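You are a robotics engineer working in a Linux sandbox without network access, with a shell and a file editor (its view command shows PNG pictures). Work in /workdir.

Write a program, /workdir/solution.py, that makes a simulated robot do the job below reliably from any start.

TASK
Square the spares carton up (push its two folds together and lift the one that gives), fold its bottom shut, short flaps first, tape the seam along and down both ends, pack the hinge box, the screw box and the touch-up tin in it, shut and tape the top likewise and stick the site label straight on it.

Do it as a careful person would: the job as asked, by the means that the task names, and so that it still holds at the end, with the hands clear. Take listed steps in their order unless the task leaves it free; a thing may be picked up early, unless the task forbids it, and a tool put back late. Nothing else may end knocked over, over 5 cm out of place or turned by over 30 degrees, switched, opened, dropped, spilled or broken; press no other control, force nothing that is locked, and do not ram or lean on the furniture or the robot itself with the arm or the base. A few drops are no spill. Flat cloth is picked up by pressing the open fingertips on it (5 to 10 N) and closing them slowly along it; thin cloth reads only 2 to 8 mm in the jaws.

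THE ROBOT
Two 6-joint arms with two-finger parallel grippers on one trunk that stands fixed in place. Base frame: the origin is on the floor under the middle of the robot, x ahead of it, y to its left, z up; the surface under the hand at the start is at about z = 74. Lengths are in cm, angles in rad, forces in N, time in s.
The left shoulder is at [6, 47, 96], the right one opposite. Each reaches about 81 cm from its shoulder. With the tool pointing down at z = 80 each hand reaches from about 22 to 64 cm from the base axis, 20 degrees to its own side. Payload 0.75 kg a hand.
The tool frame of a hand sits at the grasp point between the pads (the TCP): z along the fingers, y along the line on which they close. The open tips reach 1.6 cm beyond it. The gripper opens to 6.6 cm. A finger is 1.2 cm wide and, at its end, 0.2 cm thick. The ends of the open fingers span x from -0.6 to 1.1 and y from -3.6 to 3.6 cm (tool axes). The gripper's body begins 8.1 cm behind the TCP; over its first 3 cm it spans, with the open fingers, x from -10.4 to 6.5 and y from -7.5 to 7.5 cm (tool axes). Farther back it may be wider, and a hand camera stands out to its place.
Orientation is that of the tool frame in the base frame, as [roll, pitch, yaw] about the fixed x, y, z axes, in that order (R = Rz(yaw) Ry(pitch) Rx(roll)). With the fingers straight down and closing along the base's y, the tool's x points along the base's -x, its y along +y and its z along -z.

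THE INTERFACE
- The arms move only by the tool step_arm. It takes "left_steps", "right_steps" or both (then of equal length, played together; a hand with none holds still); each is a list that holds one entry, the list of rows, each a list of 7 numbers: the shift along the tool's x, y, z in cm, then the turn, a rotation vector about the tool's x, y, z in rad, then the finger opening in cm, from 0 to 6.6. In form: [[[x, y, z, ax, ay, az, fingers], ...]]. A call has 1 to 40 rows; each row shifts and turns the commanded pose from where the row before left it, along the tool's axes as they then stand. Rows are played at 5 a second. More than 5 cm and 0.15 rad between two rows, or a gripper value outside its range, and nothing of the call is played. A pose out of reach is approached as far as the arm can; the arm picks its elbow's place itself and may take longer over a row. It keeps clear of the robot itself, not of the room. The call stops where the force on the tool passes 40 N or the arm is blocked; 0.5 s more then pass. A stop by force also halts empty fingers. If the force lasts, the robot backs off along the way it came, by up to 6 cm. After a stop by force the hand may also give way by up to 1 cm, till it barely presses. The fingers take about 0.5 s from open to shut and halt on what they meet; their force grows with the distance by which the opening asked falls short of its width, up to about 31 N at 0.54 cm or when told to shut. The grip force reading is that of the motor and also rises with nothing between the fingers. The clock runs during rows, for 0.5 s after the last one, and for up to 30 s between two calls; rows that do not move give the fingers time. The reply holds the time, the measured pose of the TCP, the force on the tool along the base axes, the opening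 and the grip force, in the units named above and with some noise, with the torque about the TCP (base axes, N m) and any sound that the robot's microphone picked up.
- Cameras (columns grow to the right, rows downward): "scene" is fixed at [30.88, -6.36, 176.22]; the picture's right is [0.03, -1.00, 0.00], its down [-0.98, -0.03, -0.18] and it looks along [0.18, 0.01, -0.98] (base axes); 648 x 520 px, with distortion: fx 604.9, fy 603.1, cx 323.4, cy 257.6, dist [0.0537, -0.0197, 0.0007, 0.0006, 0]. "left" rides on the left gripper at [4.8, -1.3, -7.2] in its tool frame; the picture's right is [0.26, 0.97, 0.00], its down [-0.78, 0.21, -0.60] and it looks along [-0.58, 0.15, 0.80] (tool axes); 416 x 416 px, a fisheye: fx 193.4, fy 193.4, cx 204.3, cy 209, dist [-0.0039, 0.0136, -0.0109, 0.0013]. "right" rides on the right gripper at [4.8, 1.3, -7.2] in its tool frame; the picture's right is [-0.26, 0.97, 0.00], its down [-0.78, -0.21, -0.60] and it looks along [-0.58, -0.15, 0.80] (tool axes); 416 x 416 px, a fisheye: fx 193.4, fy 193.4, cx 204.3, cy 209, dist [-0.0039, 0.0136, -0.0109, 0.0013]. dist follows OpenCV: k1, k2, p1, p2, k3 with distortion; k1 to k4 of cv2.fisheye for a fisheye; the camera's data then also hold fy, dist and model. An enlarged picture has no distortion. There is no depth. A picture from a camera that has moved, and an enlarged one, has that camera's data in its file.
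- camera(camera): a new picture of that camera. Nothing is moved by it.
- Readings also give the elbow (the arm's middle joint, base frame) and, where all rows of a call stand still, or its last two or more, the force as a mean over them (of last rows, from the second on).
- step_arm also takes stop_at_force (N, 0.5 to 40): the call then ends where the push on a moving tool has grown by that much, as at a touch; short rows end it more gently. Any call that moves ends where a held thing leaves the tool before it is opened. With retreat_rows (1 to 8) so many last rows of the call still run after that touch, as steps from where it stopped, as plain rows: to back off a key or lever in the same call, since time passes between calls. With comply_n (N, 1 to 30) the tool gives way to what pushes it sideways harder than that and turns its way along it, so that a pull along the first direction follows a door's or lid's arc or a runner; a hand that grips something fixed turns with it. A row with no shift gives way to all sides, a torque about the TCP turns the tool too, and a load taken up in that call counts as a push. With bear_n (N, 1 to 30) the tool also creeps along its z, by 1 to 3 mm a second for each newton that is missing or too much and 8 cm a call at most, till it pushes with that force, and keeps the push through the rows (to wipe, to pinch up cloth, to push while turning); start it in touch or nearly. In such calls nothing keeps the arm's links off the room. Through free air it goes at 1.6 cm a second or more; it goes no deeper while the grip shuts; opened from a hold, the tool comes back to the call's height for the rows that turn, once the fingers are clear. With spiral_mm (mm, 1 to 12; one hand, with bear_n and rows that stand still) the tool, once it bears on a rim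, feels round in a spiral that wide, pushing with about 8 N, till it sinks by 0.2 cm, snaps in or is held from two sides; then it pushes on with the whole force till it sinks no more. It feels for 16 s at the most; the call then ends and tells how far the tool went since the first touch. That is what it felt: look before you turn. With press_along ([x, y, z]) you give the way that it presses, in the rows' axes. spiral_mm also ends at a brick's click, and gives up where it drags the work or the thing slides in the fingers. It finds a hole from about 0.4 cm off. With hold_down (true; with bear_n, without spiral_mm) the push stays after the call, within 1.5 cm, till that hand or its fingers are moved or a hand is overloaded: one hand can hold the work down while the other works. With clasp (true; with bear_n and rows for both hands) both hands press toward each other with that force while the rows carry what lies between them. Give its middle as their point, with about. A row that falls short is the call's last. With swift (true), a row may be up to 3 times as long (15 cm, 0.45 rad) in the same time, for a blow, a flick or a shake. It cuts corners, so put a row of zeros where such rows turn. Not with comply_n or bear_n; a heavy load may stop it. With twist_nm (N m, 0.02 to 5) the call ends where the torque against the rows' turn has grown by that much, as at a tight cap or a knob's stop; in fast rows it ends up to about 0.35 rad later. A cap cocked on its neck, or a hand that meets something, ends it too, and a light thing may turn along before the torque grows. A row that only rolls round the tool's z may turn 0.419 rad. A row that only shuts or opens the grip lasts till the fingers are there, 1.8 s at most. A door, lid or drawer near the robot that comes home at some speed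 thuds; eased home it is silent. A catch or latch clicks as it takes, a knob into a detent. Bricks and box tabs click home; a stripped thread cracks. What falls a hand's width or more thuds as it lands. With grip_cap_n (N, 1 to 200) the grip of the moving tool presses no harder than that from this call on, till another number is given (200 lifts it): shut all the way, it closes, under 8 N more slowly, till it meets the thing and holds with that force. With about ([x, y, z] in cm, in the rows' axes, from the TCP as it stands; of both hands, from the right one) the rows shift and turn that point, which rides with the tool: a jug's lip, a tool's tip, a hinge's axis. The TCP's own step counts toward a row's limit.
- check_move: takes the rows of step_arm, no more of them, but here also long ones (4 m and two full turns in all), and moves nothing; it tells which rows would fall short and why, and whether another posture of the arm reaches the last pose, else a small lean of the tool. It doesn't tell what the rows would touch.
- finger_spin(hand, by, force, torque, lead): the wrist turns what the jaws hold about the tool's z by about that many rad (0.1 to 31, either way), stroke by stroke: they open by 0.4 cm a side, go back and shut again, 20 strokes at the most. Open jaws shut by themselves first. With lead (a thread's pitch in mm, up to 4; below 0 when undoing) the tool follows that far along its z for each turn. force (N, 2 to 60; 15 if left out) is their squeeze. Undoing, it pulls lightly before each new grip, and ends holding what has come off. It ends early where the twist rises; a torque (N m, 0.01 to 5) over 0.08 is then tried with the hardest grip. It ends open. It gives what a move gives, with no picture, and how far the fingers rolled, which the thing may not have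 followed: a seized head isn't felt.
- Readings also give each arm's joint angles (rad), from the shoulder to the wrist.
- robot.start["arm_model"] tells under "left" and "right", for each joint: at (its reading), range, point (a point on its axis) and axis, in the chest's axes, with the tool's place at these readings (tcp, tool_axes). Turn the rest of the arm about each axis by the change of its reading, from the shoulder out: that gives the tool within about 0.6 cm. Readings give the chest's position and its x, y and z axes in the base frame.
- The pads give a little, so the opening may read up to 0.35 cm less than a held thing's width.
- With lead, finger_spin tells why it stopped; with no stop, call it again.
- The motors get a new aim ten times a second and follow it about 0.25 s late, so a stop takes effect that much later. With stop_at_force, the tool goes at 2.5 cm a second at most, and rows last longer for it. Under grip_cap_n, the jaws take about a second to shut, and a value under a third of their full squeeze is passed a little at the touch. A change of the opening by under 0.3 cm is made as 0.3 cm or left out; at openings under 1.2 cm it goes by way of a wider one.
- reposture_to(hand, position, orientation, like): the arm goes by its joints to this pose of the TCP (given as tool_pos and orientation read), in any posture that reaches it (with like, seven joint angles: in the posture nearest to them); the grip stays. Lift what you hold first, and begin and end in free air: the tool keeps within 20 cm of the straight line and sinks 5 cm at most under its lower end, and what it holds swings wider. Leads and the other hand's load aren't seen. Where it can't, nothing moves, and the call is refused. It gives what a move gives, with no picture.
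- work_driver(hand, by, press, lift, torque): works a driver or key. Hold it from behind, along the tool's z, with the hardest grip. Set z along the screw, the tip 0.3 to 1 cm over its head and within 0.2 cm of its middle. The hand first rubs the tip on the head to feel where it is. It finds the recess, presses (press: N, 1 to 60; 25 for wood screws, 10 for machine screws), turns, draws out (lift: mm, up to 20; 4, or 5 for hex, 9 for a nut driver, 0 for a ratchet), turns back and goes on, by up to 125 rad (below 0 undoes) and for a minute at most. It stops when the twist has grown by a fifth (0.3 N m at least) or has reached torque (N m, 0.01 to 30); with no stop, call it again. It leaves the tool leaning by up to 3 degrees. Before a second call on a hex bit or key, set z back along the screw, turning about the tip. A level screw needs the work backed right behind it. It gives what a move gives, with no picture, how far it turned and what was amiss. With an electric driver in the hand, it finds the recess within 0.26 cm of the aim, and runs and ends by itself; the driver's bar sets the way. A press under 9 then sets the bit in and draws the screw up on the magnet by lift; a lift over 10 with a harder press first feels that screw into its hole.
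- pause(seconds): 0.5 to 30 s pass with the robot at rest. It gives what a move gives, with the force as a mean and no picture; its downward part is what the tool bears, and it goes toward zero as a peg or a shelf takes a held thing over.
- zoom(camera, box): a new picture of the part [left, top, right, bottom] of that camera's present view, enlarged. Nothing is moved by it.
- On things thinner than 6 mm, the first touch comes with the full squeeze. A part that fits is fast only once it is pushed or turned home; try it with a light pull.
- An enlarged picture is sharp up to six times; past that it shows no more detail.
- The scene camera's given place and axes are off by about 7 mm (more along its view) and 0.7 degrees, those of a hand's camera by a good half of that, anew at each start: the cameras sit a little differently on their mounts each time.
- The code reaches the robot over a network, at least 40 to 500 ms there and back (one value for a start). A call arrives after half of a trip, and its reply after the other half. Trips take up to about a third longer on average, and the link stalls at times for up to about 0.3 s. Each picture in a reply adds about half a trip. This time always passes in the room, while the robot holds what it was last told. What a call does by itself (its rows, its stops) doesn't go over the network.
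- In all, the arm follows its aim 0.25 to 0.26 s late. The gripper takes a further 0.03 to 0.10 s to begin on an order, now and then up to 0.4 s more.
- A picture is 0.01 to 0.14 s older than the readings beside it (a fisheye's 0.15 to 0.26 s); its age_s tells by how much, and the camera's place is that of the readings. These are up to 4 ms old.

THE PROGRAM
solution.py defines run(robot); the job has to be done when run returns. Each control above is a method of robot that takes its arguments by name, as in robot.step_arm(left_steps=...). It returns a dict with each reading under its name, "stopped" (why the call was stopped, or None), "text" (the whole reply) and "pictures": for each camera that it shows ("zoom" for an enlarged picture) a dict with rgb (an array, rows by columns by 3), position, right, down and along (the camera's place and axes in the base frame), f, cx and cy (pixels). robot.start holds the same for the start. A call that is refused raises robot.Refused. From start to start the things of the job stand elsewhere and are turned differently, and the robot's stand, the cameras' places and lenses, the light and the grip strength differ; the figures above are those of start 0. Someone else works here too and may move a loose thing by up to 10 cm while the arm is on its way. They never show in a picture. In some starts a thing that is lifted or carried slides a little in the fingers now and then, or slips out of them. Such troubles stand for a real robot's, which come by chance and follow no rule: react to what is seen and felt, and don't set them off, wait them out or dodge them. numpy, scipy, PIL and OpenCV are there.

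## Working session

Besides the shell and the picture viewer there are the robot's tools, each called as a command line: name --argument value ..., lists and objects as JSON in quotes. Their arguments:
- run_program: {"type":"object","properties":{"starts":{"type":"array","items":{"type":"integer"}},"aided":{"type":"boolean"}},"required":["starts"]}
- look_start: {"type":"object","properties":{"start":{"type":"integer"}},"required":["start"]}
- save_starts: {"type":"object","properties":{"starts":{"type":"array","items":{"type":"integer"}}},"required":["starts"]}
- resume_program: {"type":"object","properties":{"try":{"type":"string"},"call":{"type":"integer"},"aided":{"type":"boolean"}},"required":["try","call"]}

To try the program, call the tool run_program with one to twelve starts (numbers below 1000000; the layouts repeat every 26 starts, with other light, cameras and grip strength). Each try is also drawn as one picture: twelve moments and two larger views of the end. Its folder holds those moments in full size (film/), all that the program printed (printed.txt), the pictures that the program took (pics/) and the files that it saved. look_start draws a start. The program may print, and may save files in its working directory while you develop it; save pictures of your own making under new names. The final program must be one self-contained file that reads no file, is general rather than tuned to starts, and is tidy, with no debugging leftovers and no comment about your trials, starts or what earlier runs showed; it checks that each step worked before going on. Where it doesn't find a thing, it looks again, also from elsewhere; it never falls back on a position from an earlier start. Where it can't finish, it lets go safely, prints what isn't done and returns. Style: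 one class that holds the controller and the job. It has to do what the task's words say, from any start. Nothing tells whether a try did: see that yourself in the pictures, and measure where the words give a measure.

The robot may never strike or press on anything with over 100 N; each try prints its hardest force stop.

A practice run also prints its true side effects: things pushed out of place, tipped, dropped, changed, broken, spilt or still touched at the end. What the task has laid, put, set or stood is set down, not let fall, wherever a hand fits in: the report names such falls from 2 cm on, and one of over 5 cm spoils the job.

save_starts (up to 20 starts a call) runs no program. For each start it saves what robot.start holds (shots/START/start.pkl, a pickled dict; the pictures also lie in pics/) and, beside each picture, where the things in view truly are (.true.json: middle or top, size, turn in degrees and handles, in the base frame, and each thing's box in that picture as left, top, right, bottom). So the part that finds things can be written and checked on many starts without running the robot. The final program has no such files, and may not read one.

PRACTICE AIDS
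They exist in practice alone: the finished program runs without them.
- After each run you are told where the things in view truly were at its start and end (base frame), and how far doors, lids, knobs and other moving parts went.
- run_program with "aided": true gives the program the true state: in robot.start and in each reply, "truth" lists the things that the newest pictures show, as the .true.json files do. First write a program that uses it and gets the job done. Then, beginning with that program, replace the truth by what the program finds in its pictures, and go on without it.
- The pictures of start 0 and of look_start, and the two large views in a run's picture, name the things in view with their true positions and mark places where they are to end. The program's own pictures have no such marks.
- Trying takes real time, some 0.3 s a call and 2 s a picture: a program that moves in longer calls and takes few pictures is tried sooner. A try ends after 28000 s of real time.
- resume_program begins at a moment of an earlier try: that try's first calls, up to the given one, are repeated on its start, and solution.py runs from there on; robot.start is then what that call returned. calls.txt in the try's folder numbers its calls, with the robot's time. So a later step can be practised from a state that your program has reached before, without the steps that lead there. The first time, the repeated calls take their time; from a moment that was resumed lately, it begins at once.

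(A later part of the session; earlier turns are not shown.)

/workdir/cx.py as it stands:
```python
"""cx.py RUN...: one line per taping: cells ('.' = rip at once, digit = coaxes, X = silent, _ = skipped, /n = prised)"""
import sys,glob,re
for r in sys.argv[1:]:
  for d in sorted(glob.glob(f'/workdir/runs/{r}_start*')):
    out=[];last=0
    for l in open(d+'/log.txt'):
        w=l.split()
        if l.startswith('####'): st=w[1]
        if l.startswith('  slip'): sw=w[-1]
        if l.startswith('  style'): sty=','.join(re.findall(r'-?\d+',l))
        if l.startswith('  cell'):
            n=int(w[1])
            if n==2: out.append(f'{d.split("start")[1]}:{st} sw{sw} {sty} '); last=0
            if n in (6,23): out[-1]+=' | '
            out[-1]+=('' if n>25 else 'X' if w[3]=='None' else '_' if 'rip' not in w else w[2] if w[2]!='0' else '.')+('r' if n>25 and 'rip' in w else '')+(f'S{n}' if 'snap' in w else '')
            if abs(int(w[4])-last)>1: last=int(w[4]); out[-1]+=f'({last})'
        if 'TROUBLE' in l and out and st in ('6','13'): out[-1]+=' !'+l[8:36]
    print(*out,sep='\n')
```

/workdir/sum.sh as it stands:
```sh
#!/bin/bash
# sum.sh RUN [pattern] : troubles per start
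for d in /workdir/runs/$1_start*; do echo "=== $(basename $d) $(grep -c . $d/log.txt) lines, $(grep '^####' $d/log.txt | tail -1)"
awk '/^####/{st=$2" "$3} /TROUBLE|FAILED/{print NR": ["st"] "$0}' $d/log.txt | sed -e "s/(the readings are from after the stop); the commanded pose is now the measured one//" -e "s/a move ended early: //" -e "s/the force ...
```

run_program --starts '[130,131,132,133,134,135,136,137,138,139,140,141]' --aided true

```text
start 130: the program ran to its end; ended at 1402 s after 582 calls; force stops 0; side effects: none; picture: runs/110_start130/film.png
truly, at the start (base frame, cm): hinge box middle [45.9, 22.0, 75.8], turned -91.0 degrees; spares carton inside top [45.5, -11.5, 82.8], turned -90.0 degrees; screw box middle [46.3, 9.3, 75.9], turned -115.0 degrees; touch-up tin middle [33.6, 8.6, 76.0], turned -113.0 degrees; site label middle [60.5, 13.0, 81.5], turned -90.0 degrees; spares carton left bottom flap middle [41.0, -8.0, 74.9], turned to 0.0 degrees (shut 90.0, open 0.0); spares carton front bottom flap middle [40.6, -11.5, 74.2], turned to 0.0 degrees (shut 90.0, open 0.0); spares carton left wall middle [50.0, -8.0, 74.9], turned to 2.0 degrees (shut 90.0, open 0.0); spares carton back bottom flap middle [40.6, -28.5, 75.2], turned to 0.0 degrees (shut 90.0, open 0.0); label feeder middle [63.1, 13.0, 77.7], turned -90.0 degrees; spares carton back wall middle [50.0, -28.5, 75.2], turned to 178.0 degrees (shut 90.0, open 0.0); spares carton left top flap middle [59.0, -8.0, 74.9], turned to 0.0 degrees (shut 90.0, open 0.0); spares carton front top flap middle [59.4, -11.5, 74.2], turned to 0.0 degrees (shut 90.0, open 0.0); spares carton back top flap middle [59.4, -28.5, 75.2], turned to 0.0 degrees (shut 90.0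, open 0.0)
truly, at the end (base frame, cm): spares carton middle [38.9, -16.6, 79.2], turned 142.0 degrees; site label middle [46.3, -6.5, 84.5], turned -130.0 degrees; spares carton front top flap middle [41.6, -13.2, 84.3], turned to 90.1 degrees (shut 90.0, open 0.0); red tape gun middle [51.3, -53.0, 76.9], turned 5.0 degrees; spares carton left top flap middle [50.1, -14.5, 83.9], turned to 90.0 degrees (shut 90.0, open 0.0)
truly, parts that move: spares carton left bottom flap turns from 90 (shut) to 0 (open) degrees: 0 at the start, -16.2 to 138 on the way, 89.7 at the end; spares carton front bottom flap turns from 90 (shut) to 0 (open) degrees: 0 at the start, -2.7 to 90.3 on the way, 90 at the end; spares carton left wall turns from 90 (shut) to 0 (open) degrees: 2 at the start, 2 to 135 on the way, 87.9 at the end; spares carton back bottom flap turns from 90 (shut) to 0 (open) degrees: 0 at the start, -0.3 to 90.3 on the way, 90 at the end; spares carton back wall turns from 90 (shut) to 0 (open) degrees: 178 at the start, 45 to 178 on the way, 92.1 at the end; spares carton left top flap turns from 90 (shut) to 0 (open) degrees: 0 at the start, 0 to 129.8 on the way, 90 at the end; spares carton front top flap turns from 90 (shut) to 0 (open) degrees: 0 at the start, -2 to 90.3 on the way, 90.1 at the end; spares carton back top flap turns from 90 (shut) to 0 (open) degrees: 0 at the start, -1.7 to 90.3 on the way, 90.3 at the end
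The carton is packed, taped and labelled.

start 131: the program ran to its end; ended at 1171 s after 503 calls; force stops 0; side effects: none; picture: runs/110_start131/film.png
truly, at the start (base frame, cm): spares carton middle [45.0, -1.5, 74.2], turned -90.0 degrees; hinge box middle [38.5, 15.8, 75.8], turned 174.0 degrees; spares carton inside top [40.5, -1.5, 82.8], turned -90.0 degrees; screw box middle [28.6, 33.2, 75.9], turned 3.0 degrees; touch-up tin middle [29.2, 24.1, 76.0], turned 175.0 degrees; site label middle [55.5, 23.0, 81.5], turned -90.0 degrees; spares carton front bottom flap middle [35.6, -1.5, 74.2], turned to 0.0 degrees (shut 90.0, open 0.0); spares carton back bottom flap middle [35.6, -18.5, 75.2], turned to 0.0 degrees (shut 90.0, open 0.0); spares carton left bottom flap middle [36.0, 2.0, 74.9], turned to 0.0 degrees (shut 90.0, open 0.0); spares carton back wall middle [45.0, -18.5, 75.2], turned to 178.0 degrees (shut 90.0, open 0.0); spares carton left wall middle [45.0, 2.0, 74.9], turned to 2.0 degrees (shut 90.0, open 0.0); label feeder middle [58.1, 23.0, 77.7], turned -90.0 degrees; spares carton front top flap middle [54.4, -1.5, 74.2], turned to 0.0 degrees (shut 90.0, open 0.0); spares carton back top flap middle [54.4, -18.5, 75.2], turned to 0.0 degrees (shut 90.0, open 0.0); spares carton left top flap middle [54.0, 2.0, 74.9], turned to 0.0 degrees (shut 90.0, open 0.0)
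truly, at the end (base frame, cm): spares carton middle [36.2, -19.5, 79.2], turned 146.0 degrees; site label middle [43.8, -8.8, 84.5], turned -124.0 degrees; spares carton front top flap middle [38.6, -15.9, 84.3], turned to 90.1 degrees (shut 90.0, open 0.0); red tape gun middle [45.7, -43.5, 76.9], turned 10.0 degrees; spares carton left top flap middle [47.2, -16.6, 83.9], turned to 90.0 degrees (shut 90.0, open 0.0); spares carton right top flap middle [34.3, -7.6, 83.9], turned to 90.0 degrees (shut 90.0, open 0.0); spares carton left wall middle [50.9, -18.9, 79.2], turned to 88.1 degrees (shut 90.0, open 0.0); spares carton back top flap middle [43.0, -8.3, 84.3], turned to 90.3 degrees (shut 90.0, open 0.0)
truly, parts that move: spares carton front bottom flap turns from 90 (shut) to 0 (open) degrees: 0 at the start, -3.1 to 90.3 on the way, 90 at the end; spares carton back bottom flap turns from 90 (shut) to 0 (open) degrees: 0 at the start, -0.2 to 90.3 on the way, 90 at the end; spares carton left bottom flap turns from 90 (shut) to 0 (open) degrees: 0 at the start, -17.7 to 138.7 on the way, 89.7 at the end; spares carton back wall turns from 90 (shut) to 0 (open) degrees: 178 at the start, 45 to 178 on the way, 91.9 at the end; spares carton left wall turns from 90 (shut) to 0 (open) degrees: 2 at the start, 2 to 135 on the way, 88.1 at the end; spares carton front top flap turns from 90 (shut) to 0 (open) degrees: 0 at the start, -1.9 to 90.3 on the way, 90.1 at the end; spares carton back top flap turns from 90 (shut) to 0 (open) degrees: 0 at the start, -3.3 to 90.3 on the way, 90.3 at the end; spares carton left top flap turns from 90 (shut) to 0 (open) degrees: 0 at the start, 0 to 129.8 on the way, 90 at the end
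The carton is packed, taped and labelled.

start 132: the program ran to its end; ended at 1297 s after 587 calls; force stops 0; side effects: none; picture: runs/110_start132/film.png
truly, at the start (base frame, cm): spares carton middle [35.9, -10.1, 74.2], turned -82.0 degrees; hinge box middle [44.5, 35.7, 75.8], turned 156.0 degrees; spares carton inside top [31.5, -10.7, 82.8], turned -82.0 degrees; screw box middle [32.9, 20.2, 75.9], turned -94.0 degrees; touch-up tin middle [55.7, 9.8, 76.0], turned 86.0 degrees; site label middle [53.5, 21.7, 81.5], turned -96.0 degrees; label feeder middle [56.1, 21.4, 77.7], turned -96.0 degrees; spares carton left bottom flap middle [26.6, -7.8, 74.9], turned to 0.0 degrees (shut 90.0, open 0.0); spares carton left wall middle [35.5, -6.6, 74.9], turned to 2.0 degrees (shut 90.0, open 0.0); spares carton front bottom flap middle [26.6, -11.4, 74.2], turned to 0.0 degrees (shut 90.0, open 0.0); spares carton left top flap middle [44.4, -5.5, 74.9], turned to 0.0 degrees (shut 90.0, open 0.0); spares carton front top flap middle [45.2, -8.9, 74.2], turned to 0.0 degrees (shut 90.0, open 0.0); spares carton back bottom flap middle [28.9, -28.2, 75.2], turned to 0.0 degrees (shut 90.0, open 0.0); spares carton back wall middle [38.2, -27.0, 75.2], turned to 178.0 degrees (shut 90.0, open 0.0); spares carton back top flap middle [47.5, -25.7, 75.2], turned to 0.0 degrees (shut 90.0, open 0.0)
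truly, at the end (base frame, cm): spares carton middle [35.7, -18.7, 79.2], turned 143.0 degrees; site label middle [43.3, -8.6, 84.5], turned -128.0 degrees; spares carton front top flap middle [38.3, -15.3, 84.3], turned to 90.2 degrees (shut 90.0, open 0.0); red tape gun middle [46.7, -46.8, 76.9], turned 28.0 degrees; spares carton left top flap middle [46.9, -16.5, 83.9], turned to 90.0 degrees (shut 90.0, open 0.0); spares carton left wall middle [50.5, -18.9, 79.2], turned to 88.0 degrees (shut 90.0, open 0.0); spares carton right top flap middle [34.5, -6.8, 83.9], turned to 90.0 degrees (shut 90.0, open 0.0); spares carton back top flap middle [43.1, -8.0, 84.3], turned to 90.3 degrees (shut 90.0, open 0.0)
truly, parts that move: spares carton left bottom flap turns from 90 (shut) to 0 (open) degrees: 0 at the start, -17.6 to 137.3 on the way, 89.7 at the end; spares carton left wall turns from 90 (shut) to 0 (open) degrees: 2 at the start, 2 to 135 on the way, 88 at the end; spares carton front bottom flap turns from 90 (shut) to 0 (open) degrees: 0 at the start, -4 to 90.3 on the way, 90 at the end; spares carton left top flap turns from 90 (shut) to 0 (open) degrees: 0 at the start, 0 to 129.7 on the way, 90 at the end; spares carton front top flap turns from 90 (shut) to 0 (open) degrees: 0 at the start, -1.4 to 90.3 on the way, 90.2 at the end; spares carton back bottom flap turns from 90 (shut) to 0 (open) degrees: 0 at the start, -0.6 to 90.3 on the way, 90 at the end; spares carton back wall turns from 90 (shut) to 0 (open) degrees: 178 at the start, 45 to 178 on the way, 92 at the end; spares carton back top flap turns from 90 (shut) to 0 (open) degrees: 0 at the start, -1.2 to 90.3 on the way, 90.3 at the end
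The carton is packed, taped and labelled.

start 133: the program ran to its end; ended at 1188 s after 522 calls; force stops 0; side effects: none; picture: runs/110_start133/film.png
truly, at the start (base frame, cm): spares carton middle [42.2, -6.6, 74.2], turned -102.0 degrees; hinge box middle [42.3, 26.4, 75.8], turned -65.0 degrees; spares carton inside top [37.9, -5.7, 82.8], turned -102.0 degrees; screw box middle [38.9, 41.5, 75.9], turned 171.0 degrees; touch-up tin middle [30.3, 20.3, 76.0], turned 22.0 degrees; site label middle [56.5, 17.7, 81.5], turned -104.0 degrees; label feeder middle [59.1, 17.0, 77.7], turned -104.0 degrees; spares carton left bottom flap middle [34.2, -1.3, 74.9], turned to 0.0 degrees (shut 90.0, open 0.0); spares carton front bottom flap middle [33.1, -4.7, 74.2], turned to 0.0 degrees (shut 90.0, open 0.0); spares carton back bottom flap middle [29.6, -21.3, 75.2], turned to 0.0 degrees (shut 90.0, open 0.0); spares carton left wall middle [43.0, -3.2, 74.9], turned to 2.0 degrees (shut 90.0, open 0.0); spares carton back wall middle [38.7, -23.2, 75.2], turned to 178.0 degrees (shut 90.0, open 0.0); spares carton left top flap middle [51.8, -5.0, 74.9], turned to 0.0 degrees (shut 90.0, open 0.0); spares carton front top flap middle [51.4, -8.5, 74.2], turned to 0.0 degrees (shut 90.0, open 0.0); spares carton back top flap middle [47.9, -25.2, 75.2], turned to 0.0 degrees (shut 90.0, open 0.0)
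truly, at the end (base frame, cm): spares carton middle [35.4, -17.5, 79.2], turned 137.0 degrees; site label middle [44.4, -8.3, 84.5], turned -132.0 degrees; red tape gun middle [46.6, -47.4, 76.9], turned -12.0 degrees; spares carton front top flap middle [38.4, -14.4, 84.3], turned to 90.1 degrees (shut 90.0, open 0.0); spares carton left top flap middle [47.2, -16.6, 83.9], turned to 90.0 degrees (shut 90.0, open 0.0)
truly, parts that move: spares carton left bottom flap turns from 90 (shut) to 0 (open) degrees: 0 at the start, -18 to 137.8 on the way, 89.7 at the end; spares carton front bottom flap turns from 90 (shut) to 0 (open) degrees: 0 at the start, -3.4 to 90.3 on the way, 90 at the end; spares carton back bottom flap turns from 90 (shut) to 0 (open) degrees: 0 at the start, 0 to 90.3 on the way, 90 at the end; spares carton left wall turns from 90 (shut) to 0 (open) degrees: 2 at the start, 2 to 135 on the way, 90.5 at the end; spares carton back wall turns from 90 (shut) to 0 (open) degrees: 178 at the start, 45 to 178 on the way, 89.5 at the end; spares carton left top flap turns from 90 (shut) to 0 (open) degrees: 0 at the start, 0 to 129.7 on the way, 90 at the end; spares carton front top flap turns from 90 (shut) to 0 (open) degrees: 0 at the start, -2.6 to 90.3 on the way, 90.1 at the end; spares carton back top flap turns from 90 (shut) to 0 (open) degrees: 0 at the start, -0.9 to 90.3 on the way, 90.3 at the end
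The carton is packed, taped and labelled.

start 134: the program ran to its end; ended at 1246 s after 591 calls; force stops 0; side effects: none; picture: runs/110_start134/film.png
truly, at the start (base frame, cm): spares carton middle [43.7, -11.3, 74.2], turned -75.0 degrees; hinge box middle [44.7, 18.5, 75.8], turned -83.0 degrees; spares carton inside top [39.4, -12.5, 82.8], turned -75.0 degrees; screw box middle [32.5, 13.8, 75.9], turned -46.0 degrees; touch-up tin middle [32.6, 22.9, 76.0], turned 87.0 degrees; site label middle [58.8, 15.1, 81.5], turned -97.0 degrees; spares carton front bottom flap middle [34.6, -13.8, 74.2], turned to 0.0 degrees (shut 90.0, open 0.0); spares carton left bottom flap middle [34.1, -10.3, 74.9], turned to 0.0 degrees (shut 90.0, open 0.0); spares carton back bottom flap middle [39.1, -30.2, 75.2], turned to 0.0 degrees (shut 90.0, open 0.0); spares carton left wall middle [42.7, -7.9, 74.9], turned to 2.0 degrees (shut 90.0, open 0.0); spares carton back wall middle [48.1, -27.7, 75.2], turned to 178.0 degrees (shut 90.0, open 0.0); spares carton front top flap middle [52.7, -8.8, 74.2], turned to 0.0 degrees (shut 90.0, open 0.0); spares carton left top flap middle [51.4, -5.5, 74.9], turned to 0.0 degrees (shut 90.0, open 0.0); spares carton back top flap middle [57.2, -25.2, 75.2], turned to 0.0 degrees (shut 90.0, open 0.0); red tape gun middle [57.5, -47.0, 76.9], turned 7.0 degrees; label feeder middle [61.4, 14.8, 77.7], turned -97.0 degrees
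truly, at the end (base frame, cm): spares carton middle [36.4, -19.2, 79.2], turned 146.0 degrees; site label middle [43.9, -8.6, 84.5], turned -123.0 degrees; spares carton front top flap middle [38.8, -15.6, 84.3], turned to 90.1 degrees (shut 90.0, open 0.0); red tape gun middle [50.1, -40.5, 76.9], turned -39.0 degrees; spares carton left top flap middle [47.7, -16.3, 83.9], turned to 90.0 degrees (shut 90.0, open 0.0); spares carton right top flap middle [34.6, -7.5, 83.9], turned to 90.0 degrees (shut 90.0, open 0.0); spares carton left wall middle [51.3, -18.7, 79.2], turned to 89.1 degrees (shut 90.0, open 0.0); spares carton back top flap middle [43.5, -8.2, 84.3], turned to 90.3 degrees (shut 90.0, open 0.0)
truly, parts that move: spares carton front bottom flap turns from 90 (shut) to 0 (open) degrees: 0 at the start, -3.8 to 90.3 on the way, 90 at the end; spares carton left bottom flap turns from 90 (shut) to 0 (open) degrees: 0 at the start, -15.6 to 138.3 on the way, 89.7 at the end; spares carton back bottom flap turns from 90 (shut) to 0 (open) degrees: 0 at the start, -0.3 to 90.3 on the way, 90 at the end; spares carton left wall turns from 90 (shut) to 0 (open) degrees: 2 at the start, 2 to 135 on the way, 89.1 at the end; spares carton back wall turns from 90 (shut) to 0 (open) degrees: 178 at the start, 45 to 178 on the way, 90.9 at the end; spares carton front top flap turns from 90 (shut) to 0 (open) degrees: 0 at the start, -2.2 to 90.3 on the way, 90.1 at the end; spares carton left top flap turns from 90 (shut) to 0 (open) degrees: 0 at the start, 0 to 129.8 on the way, 90 at the end; spares carton back top flap turns from 90 (shut) to 0 (open) degrees: 0 at the start, -1.6 to 90.3 on the way, 90.3 at the end
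The carton is packed, taped and labelled.

start 135: the program ran to its end; ended at 1190 s after 565 calls; force stops 0; side effects: none; picture: runs/110_start135/film.png
truly, at the start (base frame, cm): spares carton middle [37.1, -19.2, 74.2], turned -88.0 degrees; hinge box middle [44.0, 6.6, 75.8], turned -87.0 degrees; spares carton inside top [32.7, -19.3, 82.8], turned -88.0 degrees; screw box middle [33.9, 4.1, 75.9], turned -132.0 degrees; touch-up tin middle [36.5, 21.0, 76.0], turned 161.0 degrees; site label middle [52.0, 13.2, 81.5], turned -87.0 degrees; spares carton left wall middle [37.0, -15.7, 74.9], turned to 2.0 degrees (shut 90.0, open 0.0); spares carton left top flap middle [46.0, -15.4, 74.9], turned to 0.0 degrees (shut 90.0, open 0.0); spares carton left bottom flap middle [28.0, -16.0, 74.9], turned to 0.0 degrees (shut 90.0, open 0.0); spares carton front top flap middle [46.5, -18.9, 74.2], turned to 0.0 degrees (shut 90.0, open 0.0); spares carton front bottom flap middle [27.7, -19.5, 74.2], turned to 0.0 degrees (shut 90.0, open 0.0); spares carton back wall middle [37.7, -36.1, 75.2], turned to 178.0 degrees (shut 90.0, open 0.0); spares carton back top flap middle [47.1, -35.8, 75.2], turned to 0.0 degrees (shut 90.0, open 0.0); spares carton back bottom flap middle [28.3, -36.5, 75.2], turned to 0.0 degrees (shut 90.0, open 0.0); label feeder middle [54.6, 13.3, 77.7], turned -87.0 degrees; carton leaflet middle [72.6, -13.5, 87.3], turned -91.0 degrees
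truly, at the end (base frame, cm): spares carton middle [32.5, -21.1, 79.2], turned 140.0 degrees; site label middle [40.5, -11.0, 84.5], turned -129.0 degrees; spares carton front top flap middle [35.2, -17.8, 84.3], turned to 90.1 degrees (shut 90.0, open 0.0); spares carton left top flap middle [43.7, -19.3, 83.9], turned to 90.0 degrees (shut 90.0, open 0.0); spares carton left wall middle [47.1, -21.9, 79.2], turned to 87.9 degrees (shut 90.0, open 0.0); spares carton back top flap middle [40.3, -10.6, 84.3], turned to 90.3 degrees (shut 90.0, open 0.0); spares carton right top flap middle [31.8, -9.1, 83.9], turned to 90.0 degrees (shut 90.0, open 0.0); red tape gun middle [52.8, -56.4, 76.9], turned 18.0 degrees
truly, parts that move: spares carton left wall turns from 90 (shut) to 0 (open) degrees: 2 at the start, 2 to 135 on the way, 87.9 at the end; spares carton left top flap turns from 90 (shut) to 0 (open) degrees: 0 at the start, 0 to 129.9 on the way, 90 at the end; spares carton left bottom flap turns from 90 (shut) to 0 (open) degrees: 0 at the start, -17.9 to 138.6 on the way, 89.7 at the end; spares carton front top flap turns from 90 (shut) to 0 (open) degrees: 0 at the start, -1.8 to 90.3 on the way, 90.1 at the end; spares carton front bottom flap turns from 90 (shut) to 0 (open) degrees: 0 at the start, -1.8 to 90.3 on the way, 90 at the end; spares carton back wall turns from 90 (shut) to 0 (open) degrees: 178 at the start, 45 to 178 on the way, 92.1 at the end; spares carton back top flap turns from 90 (shut) to 0 (open) degrees: 0 at the start, -0.9 to 90.3 on the way, 90.3 at the end; spares carton back bottom flap turns from 90 (shut) to 0 (open) degrees: 0 at the start, -1.5 to 90.3 on the way, 90 at the end
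The carton is packed, taped and labelled.

start 136: the program ran to its end; ended at 355 s after 163 calls; force stops 0; side effects: none; picture: runs/110_start136/film.png
truly, at the start (base frame, cm): spares carton middle [39.3, -18.7, 74.2], turned -63.0 degrees; hinge box middle [47.2, 8.5, 75.8], turned 71.0 degrees; spares carton inside top [35.3, -20.7, 82.8], turned -63.0 degrees; screw box middle [38.0, 4.7, 75.9], turned 178.0 degrees; touch-up tin middle [33.2, 17.1, 76.0], turned 60.0 degrees; site label middle [60.2, 9.5, 81.5], turned -90.0 degrees; spares carton back wall middle [47.0, -33.9, 75.2], turned to 178.0 degrees (shut 90.0, open 0.0); spares carton back top flap middle [55.3, -29.6, 75.2], turned to 0.0 degrees (shut 90.0, open 0.0); spares carton back bottom flap middle [38.6, -38.1, 75.2], turned to 0.0 degrees (shut 90.0, open 0.0); spares carton front top flap middle [47.6, -14.5, 74.2], turned to 0.0 degrees (shut 90.0, open 0.0); spares carton front bottom flap middle [30.9, -23.0, 74.2], turned to 0.0 degrees (shut 90.0, open 0.0); spares carton left wall middle [37.7, -15.6, 74.9], turned to 2.0 degrees (shut 90.0, open 0.0); spares carton left top flap middle [45.7, -11.5, 74.9], turned to 0.0 degrees (shut 90.0, open 0.0); spares carton left bottom flap middle [29.7, -19.7, 74.9], turned to 0.0 degrees (shut 90.0, open 0.0); red tape gun middle [42.5, -60.5, 76.9], turned 6.0 degrees; label feeder middle [62.8, 9.5, 77.7], turned -90.0 degrees
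truly, at the end (base frame, cm): spares carton middle [31.3, -5.5, 87.6], turned -91.0 degrees; hinge box middle [55.9, 24.9, 75.8], turned 0.0 degrees; spares carton inside top [40.0, -5.7, 92.1], turned -91.0 degrees; screw box middle [35.8, 27.8, 75.9], turned -91.0 degrees; touch-up tin middle [46.0, 35.6, 76.0], turned 60.0 degrees; site label middle [60.2, 9.5, 81.5], turned -90.0 degrees; spares carton right bottom flap middle [39.7, -18.4, 96.6], turned to -5.3 degrees (shut 90.0, open 0.0); spares carton right wall middle [39.7, -18.0, 87.6], turned to 89.2 degrees (shut 90.0, open 0.0); spares carton left bottom flap middle [40.3, 6.8, 96.6], turned to -6.1 degrees (shut 90.0, open 0.0); spares carton front bottom flap middle [31.3, -5.5, 97.0], turned to 0.6 degrees (shut 90.0, open 0.0); spares carton right top flap middle [39.7, -18.1, 78.7], turned to -1.4 degrees (shut 90.0, open 0.0); red tape gun middle [42.5, -60.5, 76.9], turned 6.0 degrees; spares carton back bottom flap middle [48.6, -6.1, 97.0], turned to 1.2 degrees (shut 90.0, open 0.0); spares carton left wall middle [40.3, 6.4, 87.6], turned to 89.2 degrees (shut 90.0, open 0.0)
truly, parts that move: spares carton back wall turns from 90 (shut) to 0 (open) degrees: 178 at the start, 45 to 178 on the way, 90.8 at the end; spares carton back top flap turns from 90 (shut) to 0 (open) degrees: 0 at the start, 0 to 0.5 on the way, 0.5 at the end; spares carton back bottom flap turns from 90 (shut) to 0 (open) degrees: 0 at the start, 0 to 1.2 on the way, 1.2 at the end; spares carton front top flap turns from 90 (shut) to 0 (open) degrees: 0 at the start, 0 to 5.5 on the way, 1.5 at the end; spares carton front bottom flap turns from 90 (shut) to 0 (open) degrees: 0 at the start, 0 to 0.6 on the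 way, 0.6 at the end; spares carton left wall turns from 90 (shut) to 0 (open) degrees: 2 at the start, 2 to 135 on the way, 89.2 at the end; spares carton left top flap turns from 90 (shut) to 0 (open) degrees: 0 at the start, 0 to 1.4 on the way, 1.4 at the end; spares carton left bottom flap turns from 90 (shut) to 0 (open) degrees: 0 at the start, -18 to 1.4 on the way, -6.1 at the end

start 137: the program ran to its end; ended at 1315 s after 595 calls; force stops 0; side effects: none; picture: runs/110_start137/film.png
truly, at the start (base frame, cm): spares carton middle [47.9, -14.1, 74.2], turned -99.0 degrees; hinge box middle [43.2, 15.8, 75.8], turned 116.0 degrees; spares carton inside top [43.5, -13.4, 82.8], turned -99.0 degrees; screw box middle [29.9, 6.6, 75.9], turned -31.0 degrees; touch-up tin middle [31.5, 23.5, 76.0], turned -74.0 degrees; site label middle [55.5, 13.0, 81.5], turned -90.0 degrees; label feeder middle [58.1, 13.0, 77.7], turned -90.0 degrees; spares carton left bottom flap middle [39.6, -9.2, 74.9], turned to 0.0 degrees (shut 90.0, open 0.0); spares carton front bottom flap middle [38.7, -12.6, 74.2], turned to 0.0 degrees (shut 90.0, open 0.0); spares carton back bottom flap middle [35.9, -29.3, 75.2], turned to 0.0 degrees (shut 90.0, open 0.0); spares carton left wall middle [48.5, -10.6, 74.9], turned to 2.0 degrees (shut 90.0, open 0.0); spares carton back wall middle [45.2, -30.8, 75.2], turned to 178.0 degrees (shut 90.0, open 0.0)
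truly, at the end (base frame, cm): spares carton middle [37.4, -19.0, 79.2], turned 147.0 degrees; site label middle [44.2, -8.6, 84.5], turned -127.0 degrees; red tape gun middle [46.3, -53.3, 76.9], turned 4.0 degrees
truly, parts that move: spares carton left bottom flap turns from 90 (shut) to 0 (open) degrees: 0 at the start, -16.1 to 136.8 on the way, 89.7 at the end; spares carton front bottom flap turns from 90 (shut) to 0 (open) degrees: 0 at the start, -2.9 to 90.3 on the way, 90 at the end; spares carton back bottom flap turns from 90 (shut) to 0 (open) degrees: 0 at the start, -0.6 to 90.3 on the way, 90 at the end; spares carton left wall turns from 90 (shut) to 0 (open) degrees: 2 at the start, 2 to 135 on the way, 87.9 at the end; spares carton back wall turns from 90 (shut) to 0 (open) degrees: 178 at the start, 45 to 178 on the way, 92.1 at the end; spares carton left top flap turns from 90 (shut) to 0 (open) degrees: 0 at the start, 0 to 129.9 on the way, 90 at the end; spares carton front top flap turns from 90 (shut) to 0 (open) degrees: 0 at the start, -3 to 90.3 on the way, 90.2 at the end; spares carton back top flap turns from 90 (shut) to 0 (open) degrees: 0 at the start, -1 to 90.3 on the way, 90.3 at the end
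The carton is packed, taped and labelled.

start 138: the program ran to its end; ended at 1153 s after 515 calls; force stops 0; side effects: none; picture: runs/110_start138/film.png
truly, at the start (base frame, cm): spares carton middle [44.9, -9.4, 74.2], turned -70.0 degrees; hinge box middle [46.7, 29.8, 75.8], turned -106.0 degrees; spares carton inside top [40.7, -10.9, 82.8], turned -70.0 degrees; screw box middle [32.3, 16.5, 75.9], turned 173.0 degrees; touch-up tin middle [29.8, 31.0, 76.0], turned -164.0 degrees; site label middle [53.5, 14.7, 81.5], turned -91.0 degrees; spares carton left bottom flap middle [35.2, -9.1, 74.9], turned to 0.0 degrees (shut 90.0, open 0.0); spares carton front bottom flap middle [36.0, -12.5, 74.2], turned to 0.0 degrees (shut 90.0, open 0.0); spares carton left wall middle [43.7, -6.1, 74.9], turned to 2.0 degrees (shut 90.0, open 0.0); label feeder middle [56.1, 14.7, 77.7], turned -91.0 degrees; spares carton back bottom flap middle [41.7, -28.5, 75.2], turned to 0.0 degrees (shut 90.0, open 0.0); spares carton left top flap middle [52.2, -3.0, 74.9], turned to 0.0 degrees (shut 90.0, open 0.0); spares carton front top flap middle [53.7, -6.2, 74.2], turned to 0.0 degrees (shut 90.0, open 0.0); spares carton back wall middle [50.6, -25.4, 75.2], turned to 178.0 degrees (shut 90.0, open 0.0)
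truly, at the end (base frame, cm): spares carton middle [37.1, -19.5, 79.2], turned 147.0 degrees; site label middle [43.8, -8.6, 84.5], turned -123.0 degrees; spares carton front top flap middle [39.5, -15.8, 84.3], turned to 90.1 degrees (shut 90.0, open 0.0); red tape gun middle [46.5, -49.0, 76.9], turned 6.0 degrees; spares carton left top flap middle [48.1, -16.3, 83.9], turned to 90.0 degrees (shut 90.0, open 0.0); spares carton right top flap middle [35.0, -7.6, 83.9], turned to 90.0 degrees (shut 90.0, open 0.0); spares carton left wall middle [51.8, -18.5, 79.2], turned to 87.9 degrees (shut 90.0, open 0.0); spares carton back top flap middle [43.7, -8.2, 84.3], turned to 90.3 degrees (shut 90.0, open 0.0)
truly, parts that move: spares carton left bottom flap turns from 90 (shut) to 0 (open) degrees: 0 at the start, -16.9 to 139 on the way, 89.7 at the end; spares carton front bottom flap turns from 90 (shut) to 0 (open) degrees: 0 at the start, -3.1 to 90.3 on the way, 90 at the end; spares carton left wall turns from 90 (shut) to 0 (open) degrees: 2 at the start, 2 to 135 on the way, 87.9 at the end; spares carton back bottom flap turns from 90 (shut) to 0 (open) degrees: 0 at the start, -0.4 to 90.3 on the way, 90 at the end; spares carton left top flap turns from 90 (shut) to 0 (open) degrees: 0 at the start, -0.5 to 129.8 on the way, 90 at the end; spares carton front top flap turns from 90 (shut) to 0 (open) degrees: 0 at the start, -1.6 to 90.3 on the way, 90.1 at the end; spares carton back wall turns from 90 (shut) to 0 (open) degrees: 178 at the start, 45 to 178 on the way, 92.1 at the end; spares carton back top flap turns from 90 (shut) to 0 (open) degrees: 0 at the start, -1.2 to 90.3 on the way, 90.3 at the end
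The carton is packed, taped and labelled.

start 139: the program ran to its end; ended at 1204 s after 530 calls; force stops 0; side effects: none; picture: runs/110_start139/film.png
truly, at the start (base frame, cm): hinge box middle [36.6, 25.3, 75.8], turned -12.0 degrees; spares carton inside top [39.2, -2.4, 82.8], turned -106.0 degrees; screw box middle [42.5, 33.8, 75.9], turned 91.0 degrees; touch-up tin middle [32.5, 34.3, 76.0], turned -15.0 degrees; site label middle [50.5, 23.0, 81.5], turned -90.0 degrees; spares carton left bottom flap middle [35.8, 2.3, 74.9], turned to 0.0 degrees (shut 90.0, open 0.0); spares carton front bottom flap middle [34.4, -1.0, 74.2], turned to 0.0 degrees (shut 90.0, open 0.0); spares carton back bottom flap middle [29.8, -17.3, 75.2], turned to 0.0 degrees (shut 90.0, open 0.0); spares carton left wall middle [44.4, -0.2, 74.9], turned to 2.0 degrees (shut 90.0, open 0.0); label feeder middle [53.1, 23.0, 77.7], turned -90.0 degrees; spares carton back wall middle [38.8, -19.9, 75.2], turned to 178.0 degrees (shut 90.0, open 0.0); spares carton left top flap middle [53.1, -2.7, 74.9], turned to 0.0 degrees (shut 90.0, open 0.0); spares carton front top flap middle [52.5, -6.1, 74.2], turned to 0.0 degrees (shut 90.0, open 0.0); spares carton back top flap middle [47.8, -22.5, 75.2], turned to 0.0 degrees (shut 90.0, open 0.0)
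truly, at the end (base frame, cm): spares carton middle [34.7, -19.1, 79.2], turned 140.0 degrees; site label middle [43.0, -9.1, 84.5], turned -131.0 degrees; red tape gun middle [41.3, -43.4, 76.9], turned 10.0 degrees; spares carton front top flap middle [37.5, -15.8, 84.3], turned to 90.1 degrees (shut 90.0, open 0.0); spares carton left top flap middle [46.0, -17.5, 83.9], turned to 90.0 degrees (shut 90.0, open 0.0); spares carton left wall middle [49.4, -20.1, 79.2], turned to 87.9 degrees (shut 90.0, open 0.0); label feeder middle [53.1, 23.0, 77.7], turned -90.0 degrees; spares carton back top flap middle [42.6, -8.8, 84.3], turned to 90.3 degrees (shut 90.0, open 0.0); spares carton right top flap middle [34.1, -7.1, 83.9], turned to 90.0 degrees (shut 90.0, open 0.0)
truly, parts that move: spares carton left bottom flap turns from 90 (shut) to 0 (open) degrees: 0 at the start, -17.9 to 138.3 on the way, 89.7 at the end; spares carton front bottom flap turns from 90 (shut) to 0 (open) degrees: 0 at the start, -2.4 to 90.3 on the way, 90 at the end; spares carton back bottom flap turns from 90 (shut) to 0 (open) degrees: 0 at the start, -0.6 to 90.3 on the way, 90 at the end; spares carton left wall turns from 90 (shut) to 0 (open) degrees: 2 at the start, 2 to 135 on the way, 87.9 at the end; spares carton back wall turns from 90 (shut) to 0 (open) degrees: 178 at the start, 45 to 178 on the way, 92.1 at the end; spares carton left top flap turns from 90 (shut) to 0 (open) degrees: 0 at the start, -0.1 to 129.9 on the way, 90 at the end; spares carton front top flap turns from 90 (shut) to 0 (open) degrees: 0 at the start, -1.8 to 90.3 on the way, 90.1 at the end; spares carton back top flap turns from 90 (shut) to 0 (open) degrees: 0 at the start, -2.7 to 90.3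 on the way, 90.3 at the end
The carton is packed, taped and labelled.

start 140: the program ran to its end; ended at 1428 s after 547 calls; force stops 0; side effects: none; picture: runs/110_start140/film.png
truly, at the start (base frame, cm): hinge box middle [45.1, 8.9, 75.8], turned 98.0 degrees; spares carton inside top [40.5, -11.5, 82.8], turned -90.0 degrees; screw box middle [38.4, 25.3, 75.9], turned -87.0 degrees; touch-up tin middle [28.6, 16.1, 76.0], turned -62.0 degrees; site label middle [55.5, 13.0, 81.5], turned -90.0 degrees; spares carton front bottom flap middle [35.6, -11.5, 74.2], turned to 0.0 degrees (shut 90.0, open 0.0); spares carton left bottom flap middle [36.0, -8.0, 74.9], turned to 0.0 degrees (shut 90.0, open 0.0); spares carton back bottom flap middle [35.6, -28.5, 75.2], turned to 0.0 degrees (shut 90.0, open 0.0); spares carton left wall middle [45.0, -8.0, 74.9], turned to 2.0 degrees (shut 90.0, open 0.0); spares carton back wall middle [45.0, -28.5, 75.2], turned to 178.0 degrees (shut 90.0, open 0.0); spares carton front top flap middle [54.4, -11.5, 74.2], turned to 0.0 degrees (shut 90.0, open 0.0); spares carton left top flap middle [54.0, -8.0, 74.9], turned to 0.0 degrees (shut 90.0, open 0.0); spares carton back top flap middle [54.4, -28.5, 75.2], turned to 0.0 degrees (shut 90.0, open 0.0); label feeder middle [58.1, 13.0, 77.7], turned -90.0 degrees; red tape gun middle [45.9, -53.3, 76.9], turned 5.0 degrees
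truly, at the end (base frame, cm): spares carton middle [36.2, -19.2, 79.2], turned 146.0 degrees; site label middle [43.9, -8.8, 84.5], turned -124.0 degrees; spares carton front top flap middle [38.7, -15.7, 84.3], turned to 90.1 degrees (shut 90.0, open 0.0); red tape gun middle [46.9, -53.1, 76.9], turned 6.0 degrees; spares carton left top flap middle [47.3, -16.5, 83.9], turned to 90.0 degrees (shut 90.0, open 0.0); spares carton left wall middle [50.9, -18.8, 79.2], turned to 87.9 degrees (shut 90.0, open 0.0); spares carton right top flap middle [34.5, -7.3, 83.9], turned to 90.0 degrees (shut 90.0, open 0.0); spares carton back top flap middle [43.1, -8.1, 84.3], turned to 90.3 degrees (shut 90.0, open 0.0)
truly, parts that move: spares carton front bottom flap turns from 90 (shut) to 0 (open) degrees: 0 at the start, -2.7 to 90.3 on the way, 90 at the end; spares carton left bottom flap turns from 90 (shut) to 0 (open) degrees: 0 at the start, -16.9 to 137.5 on the way, 89.7 at the end; spares carton back bottom flap turns from 90 (shut) to 0 (open) degrees: 0 at the start, -0.2 to 90.3 on the way, 90 at the end; spares carton left wall turns from 90 (shut) to 0 (open) degrees: 2 at the start, 2 to 135 on the way, 87.9 at the end; spares carton back wall turns from 90 (shut) to 0 (open) degrees: 178 at the start, 45 to 178 on the way, 92.1 at the end; spares carton front top flap turns from 90 (shut) to 0 (open) degrees: 0 at the start, -3.2 to 90.3 on the way, 90.1 at the end; spares carton left top flap turns from 90 (shut) to 0 (open) degrees: 0 at the start, 0 to 130 on the way, 90 at the end; spares carton back top flap turns from 90 (shut) to 0 (open) degrees: 0 at the start, -1.1 to 90.3 on the way, 90.3 at the end
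The carton is packed, taped and labelled.

start 141: the program ran to its end; ended at 983 s after 488 calls; force stops 3, the hardest at 41 N; side effects: site carton back top is still touched; picture: runs/110_start141/film.png
truly, at the start (base frame, cm): hinge box middle [43.4, 10.5, 75.8], turned 118.0 degrees; spares carton inside top [39.7, -15.2, 82.8], turned -102.0 degrees; screw box middle [31.7, 4.6, 75.9], turned 148.0 degrees; touch-up tin middle [32.2, 16.3, 76.0], turned 82.0 degrees; site label middle [62.6, 4.6, 81.5], turned -55.0 degrees; spares carton left bottom flap middle [36.0, -10.9, 74.9], turned to 0.0 degrees (shut 90.0, open 0.0); spares carton front bottom flap middle [34.8, -14.2, 74.2], turned to 0.0 degrees (shut 90.0, open 0.0); spares carton back bottom flap middle [31.3, -30.8, 75.2], turned to 0.0 degrees (shut 90.0, open 0.0); spares carton left wall middle [44.7, -12.7, 74.9], turned to 2.0 degrees (shut 90.0, open 0.0); spares carton back wall middle [40.5, -32.8, 75.2], turned to 178.0 degrees (shut 90.0, open 0.0); spares carton left top flap middle [53.5, -14.6, 74.9], turned to 0.0 degrees (shut 90.0, open 0.0); spares carton front top flap middle [53.2, -18.1, 74.2], turned to 0.0 degrees (shut 90.0, open 0.0); label feeder middle [64.7, 6.1, 77.7], turned -55.0 degrees; spares carton back top flap middle [49.7, -34.7, 75.2], turned to 0.0 degrees (shut 90.0, open 0.0)
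truly, at the end (base frame, cm): spares carton middle [31.4, -20.9, 79.2], turned 137.0 degrees; hinge box middle [43.9, -18.1, 76.5], turned 48.0 degrees; spares carton inside top [37.3, -14.6, 74.8], turned 137.0 degrees; screw box middle [33.2, -7.6, 76.6], turned 135.0 degrees; touch-up tin middle [39.1, -12.2, 76.3], turned 129.0 degrees; site label middle [62.6, 4.6, 81.5], turned -55.0 degrees; spares carton back top flap middle [42.7, -7.8, 88.6], turned to 1.1 degrees (shut 90.0, open 0.0); spares carton left top flap middle [43.5, -20.4, 86.6], turned to 51.3 degrees (shut 90.0, open 0.0); spares carton right top flap middle [30.6, -8.3, 86.7], turned to 50.7 degrees (shut 90.0, open 0.0); spares carton back wall middle [42.7, -7.8, 79.2], turned to 92.1 degrees (shut 90.0, open 0.0); spares carton front top flap middle [31.4, -20.9, 88.6], turned to 0.2 degrees (shut 90.0, open 0.0); spares carton back bottom flap middle [39.8, -10.9, 74.2], turned to 90.0 degrees (shut 90.0, open 0.0); spares carton front bottom flap middle [34.3, -17.8, 74.2], turned to 90.0 degrees (shut 90.0, open 0.0); spares carton left wall middle [46.1, -22.6, 79.2], turned to 87.9 degrees (shut 90.0, open 0.0); spares carton right wall middle [28.1, -6.1, 79.2], turned to 87.9 degrees (shut 90.0, open 0.0); spares carton right bottom flap middle [31.4, -8.9, 74.5], turned to 89.7 degrees (shut 90.0, open 0.0)
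truly, parts that move: spares carton left bottom flap turns from 90 (shut) to 0 (open) degrees: 0 at the start, -16.6 to 136.9 on the way, 89.7 at the end; spares carton front bottom flap turns from 90 (shut) to 0 (open) degrees: 0 at the start, -3.3 to 90.3 on the way, 90 at the end; spares carton back bottom flap turns from 90 (shut) to 0 (open) degrees: 0 at the start, -1.3 to 90.3 on the way, 90 at the end; spares carton left wall turns from 90 (shut) to 0 (open) degrees: 2 at the start, 2 to 135 on the way, 87.9 at the end; spares carton back wall turns from 90 (shut) to 0 (open) degrees: 178 at the start, 45 to 178 on the way, 92.1 at the end; spares carton left top flap turns from 90 (shut) to 0 (open) degrees: 0 at the start, 0 to 129.8 on the way, 51.3 at the end; spares carton front top flap turns from 90 (shut) to 0 (open) degrees: 0 at the start, -2.2 to 12.4 on the way, 0.2 at the end; spares carton back top flap turns from 90 (shut) to 0 (open) degrees: 0 at the start, -0.8 to 9.1 on the way, 1.1 at the end
```

```bash
cd /workdir; ./sum.sh 110; python3 cx.py 110
```

```text
=== 110_start130 642 lines, #### 15 stick_label t=1295 cpu=50 mem=219
202: [6 shut]  stopped in row 12 right hand: the held thing left the tool; the commanded pose is now the measured one [tape, 2036, take_gun, 1980]
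409: [11 pack_tin]  the tin did not come down to its place [pack, 1967, put, 1786]
=== 110_start131 564 lines, #### 15 stick_label t=1085 cpu=45 mem=218
353: [11 pack_tin]   find tin FAILED share [0.28 0.28] [29.4 24.2  0.1] true [ 29.2  24.1 175. ]
=== 110_start132 639 lines, #### 15 stick_label t=1173 cpu=47 mem=219
562: [14 put_gun_back]  the gun has slipped [put_gun_back, 2054, check_grip, 2402, check_grip, 1992]
602: [15 stick_label]  the left hand cannot reach [41. -6. 92.] [stick_label, 2118, lay_label, 2111, rows, 1135, posture, 1121]
=== 110_start133 582 lines, #### 15 stick_label t=1094 cpu=45 mem=219
=== 110_start134 652 lines, #### 15 stick_label t=1164 cpu=47 mem=219
62: [2 make_room]  stopped in row 5 left hand: the held thing left the tool; the commanded pose is now the measured one [make_room, 1734, pick, 1774]
207: [6 shut]  stopped in row 17 right hand: the held thing left the tool; the commanded pose is now the measured one [tape, 2036, take_gun, 1980]
222: [6 shut]   find gun FAILED share [0.08 0.4 ] [ 58.2 -46.7   7.2] true [ 46.6 -42.3  53. ]
398: [10 pack_screw]  the screw box did not come down to its place [pack, 1967, put, 1786]
415: [10 pack_screw]   find screw box FAILED share [0.34 0.39] [34.1 33.2  0.9] true [33.9 33.1  0. ]
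434: [11 pack_tin]   find tin FAILED share [0.22 0.  ] [32.7 23.1 -0. ] true [32.6 22.9 87. ]
605: [14 put_gun_back]  stopped in row 6 right hand: the held thing left the tool; the commanded pose is now the measured one [put_gun_back, 2055, lay_gun_down, 2000]
=== 110_start135 619 lines, #### 15 stick_label t=1109 cpu=59 mem=219
53: [2 make_room]   find screw box FAILED share [0.31 0.31] [47.1 27.1  0.1] true [47.1 27.4  1. ]
402: [11 pack_tin]   find tin FAILED share [0.22 0.  ] [31.4 24.8 -0.2] true [ 31.2  25.  160. ]
=== 110_start136 155 lines, #### 5 fold_shorts t=328 cpu=23 mem=219
134: [5 fold_shorts]  the work is out of reach [fold_shorts, 1914, carry, 1908, approach, 1620]
144: [5 fold_shorts]  the work is out of reach [fold_shorts, 1914, carry, 1908, approach, 1620]
153: [5 fold_shorts]  the work is out of reach [fold_shorts, 1914, carry, 1908, approach, 1620]
155: [5 fold_shorts] FAILED repeatedly
=== 110_start137 658 lines, #### 15 stick_label t=1195 cpu=47 mem=215
387: [11 pack_tin]   find tin FAILED share [0. 0.] [31.5 23.5  0. ] true [ 31.5  23.5 -74. ]
400: [11 pack_tin]  the tin did not come down to its place [pack, 1967, put, 1786]
417: [11 pack_tin]   find tin FAILED share [0.25 0.  ] [  31.1   26.4 -179.9] true [ 31.2  26.4 101. ]
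624: [15 stick_label]  the left hand cannot reach [40. -6. 92.] [stick_label, 2118, lay_label, 2111, rows, 1135, posture, 1121]
=== 110_start138 573 lines, #### 15 stick_label t=1070 cpu=47 mem=219
359: [11 pack_tin]   find tin FAILED share [0.34 0.34] [29.9 31.1 -0. ] true [  29.8   31.  -164. ]
=== 110_start139 584 lines, #### 15 stick_label t=1107 cpu=54 mem=219
368: [11 pack_tin]   find tin FAILED share [0.22 0.22] [32.4 34.5  0. ] true [ 32.5  34.3 -15. ]
=== 110_start140 606 lines, #### 15 stick_label t=1330 cpu=50 mem=219
47: [2 make_room]  stopped in row 3 left hand: the force on the tool changed by as much as was asked; the commanded pose now lies on the rows line, as far along as the tool got [make_room, 1
68: [2 make_room]   find hinge box FAILED share [0.31 0.34] [53.9 28.7  0.5] true [53.8 28.7  1. ]
376: [11 pack_tin]  stopped in row 5 left hand: the held thing left the tool; the commanded pose is now the measured one [pack, 1966, pick, 1774]
=== 110_start141 501 lines, #### 13 shut t=837 cpu=45 mem=219
398: [11 pack_tin]   find tin FAILED share [0.31 0.  ] [42.  31.7 -0.2] true [41.3 31.5 82. ]
450: [13 shut]  stopped in row 7 right hand:  40 N  [shut, 2049, fold_longs, 1925]
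468: [13 shut]  stopped in row 7 right hand:  41 N  [shut, 2049, fold_longs, 1925]
499: [13 shut]  stopped in row 7 right hand:  40 N  [shut, 2049, fold_longs, 1925]
501: [13 shut] FAILED repeatedly
130:6 sw1.3 0,6,165,0 ... | ............ | ...S27
130:13 sw-2.2 0,27,165,4 ... | ............ | ...(3)S26
131:6 sw9.6 0,6,165,0 ... | .....3...... | ...S26
131:13 sw2.7 0,27,165,0 ... | ............ | ..(3).S26
132:6 sw6.4 0,6,165,0 .... | X........... | ...S27
132:13 sw2.1 0,27,165,4 .1S3(5). | 1(0)............ | 1(7)..S25S27
133:6 sw8.3 0,6,165,0 ... | .......3.... | ...S27
133:13 sw5.1 0,27,165,4 ..1 | ...........1. | ..(3).S25S27
134:6 sw6.2 0,6,165,0 ... | ............ | ...S26
134:13 sw0.3 0,27,165,0 ..(3)1 | .(0)........... | .(4)..S25S27
135:6 sw2.4 0,6,155,0 ... | ........1... | ..1S27
135:13 sw2.3 0,27,165,0 .1(4). | .(0)........... | .(5)..S25S27(1)

137:6 sw1.2 0,6,165,0 .... | X........... | ...S27
137:13 sw1.1 0,27,160,0 ... | X........... | ...(2)S26
138:6 sw5.8 0,6,165,0 ... | ...........1. | ...S27
138:13 sw-0.2 0,27,150,0 ... | ............ | ..(2).S27
139:6 sw9.7 0,6,165,0 ... | .....3...... | ...S27(2)
139:13 sw5.8 0,27,165,0 ..(2). | .(0)........... | .(4).(6).S25S27
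140:6 sw1.1 0,6,165,0 ... | ............ | ...S27(3)
140:13 sw3.6 0,27,165,0 .1(4)1 | .(0)........... | .(4)1(8).S25S27(4)
141:6 sw-0.5 0,6,150,0 ... | .........1... | ..1S27(2) !a move ended early: stopped  !a move ended early: stopped  !a move ended early: stopped 
```

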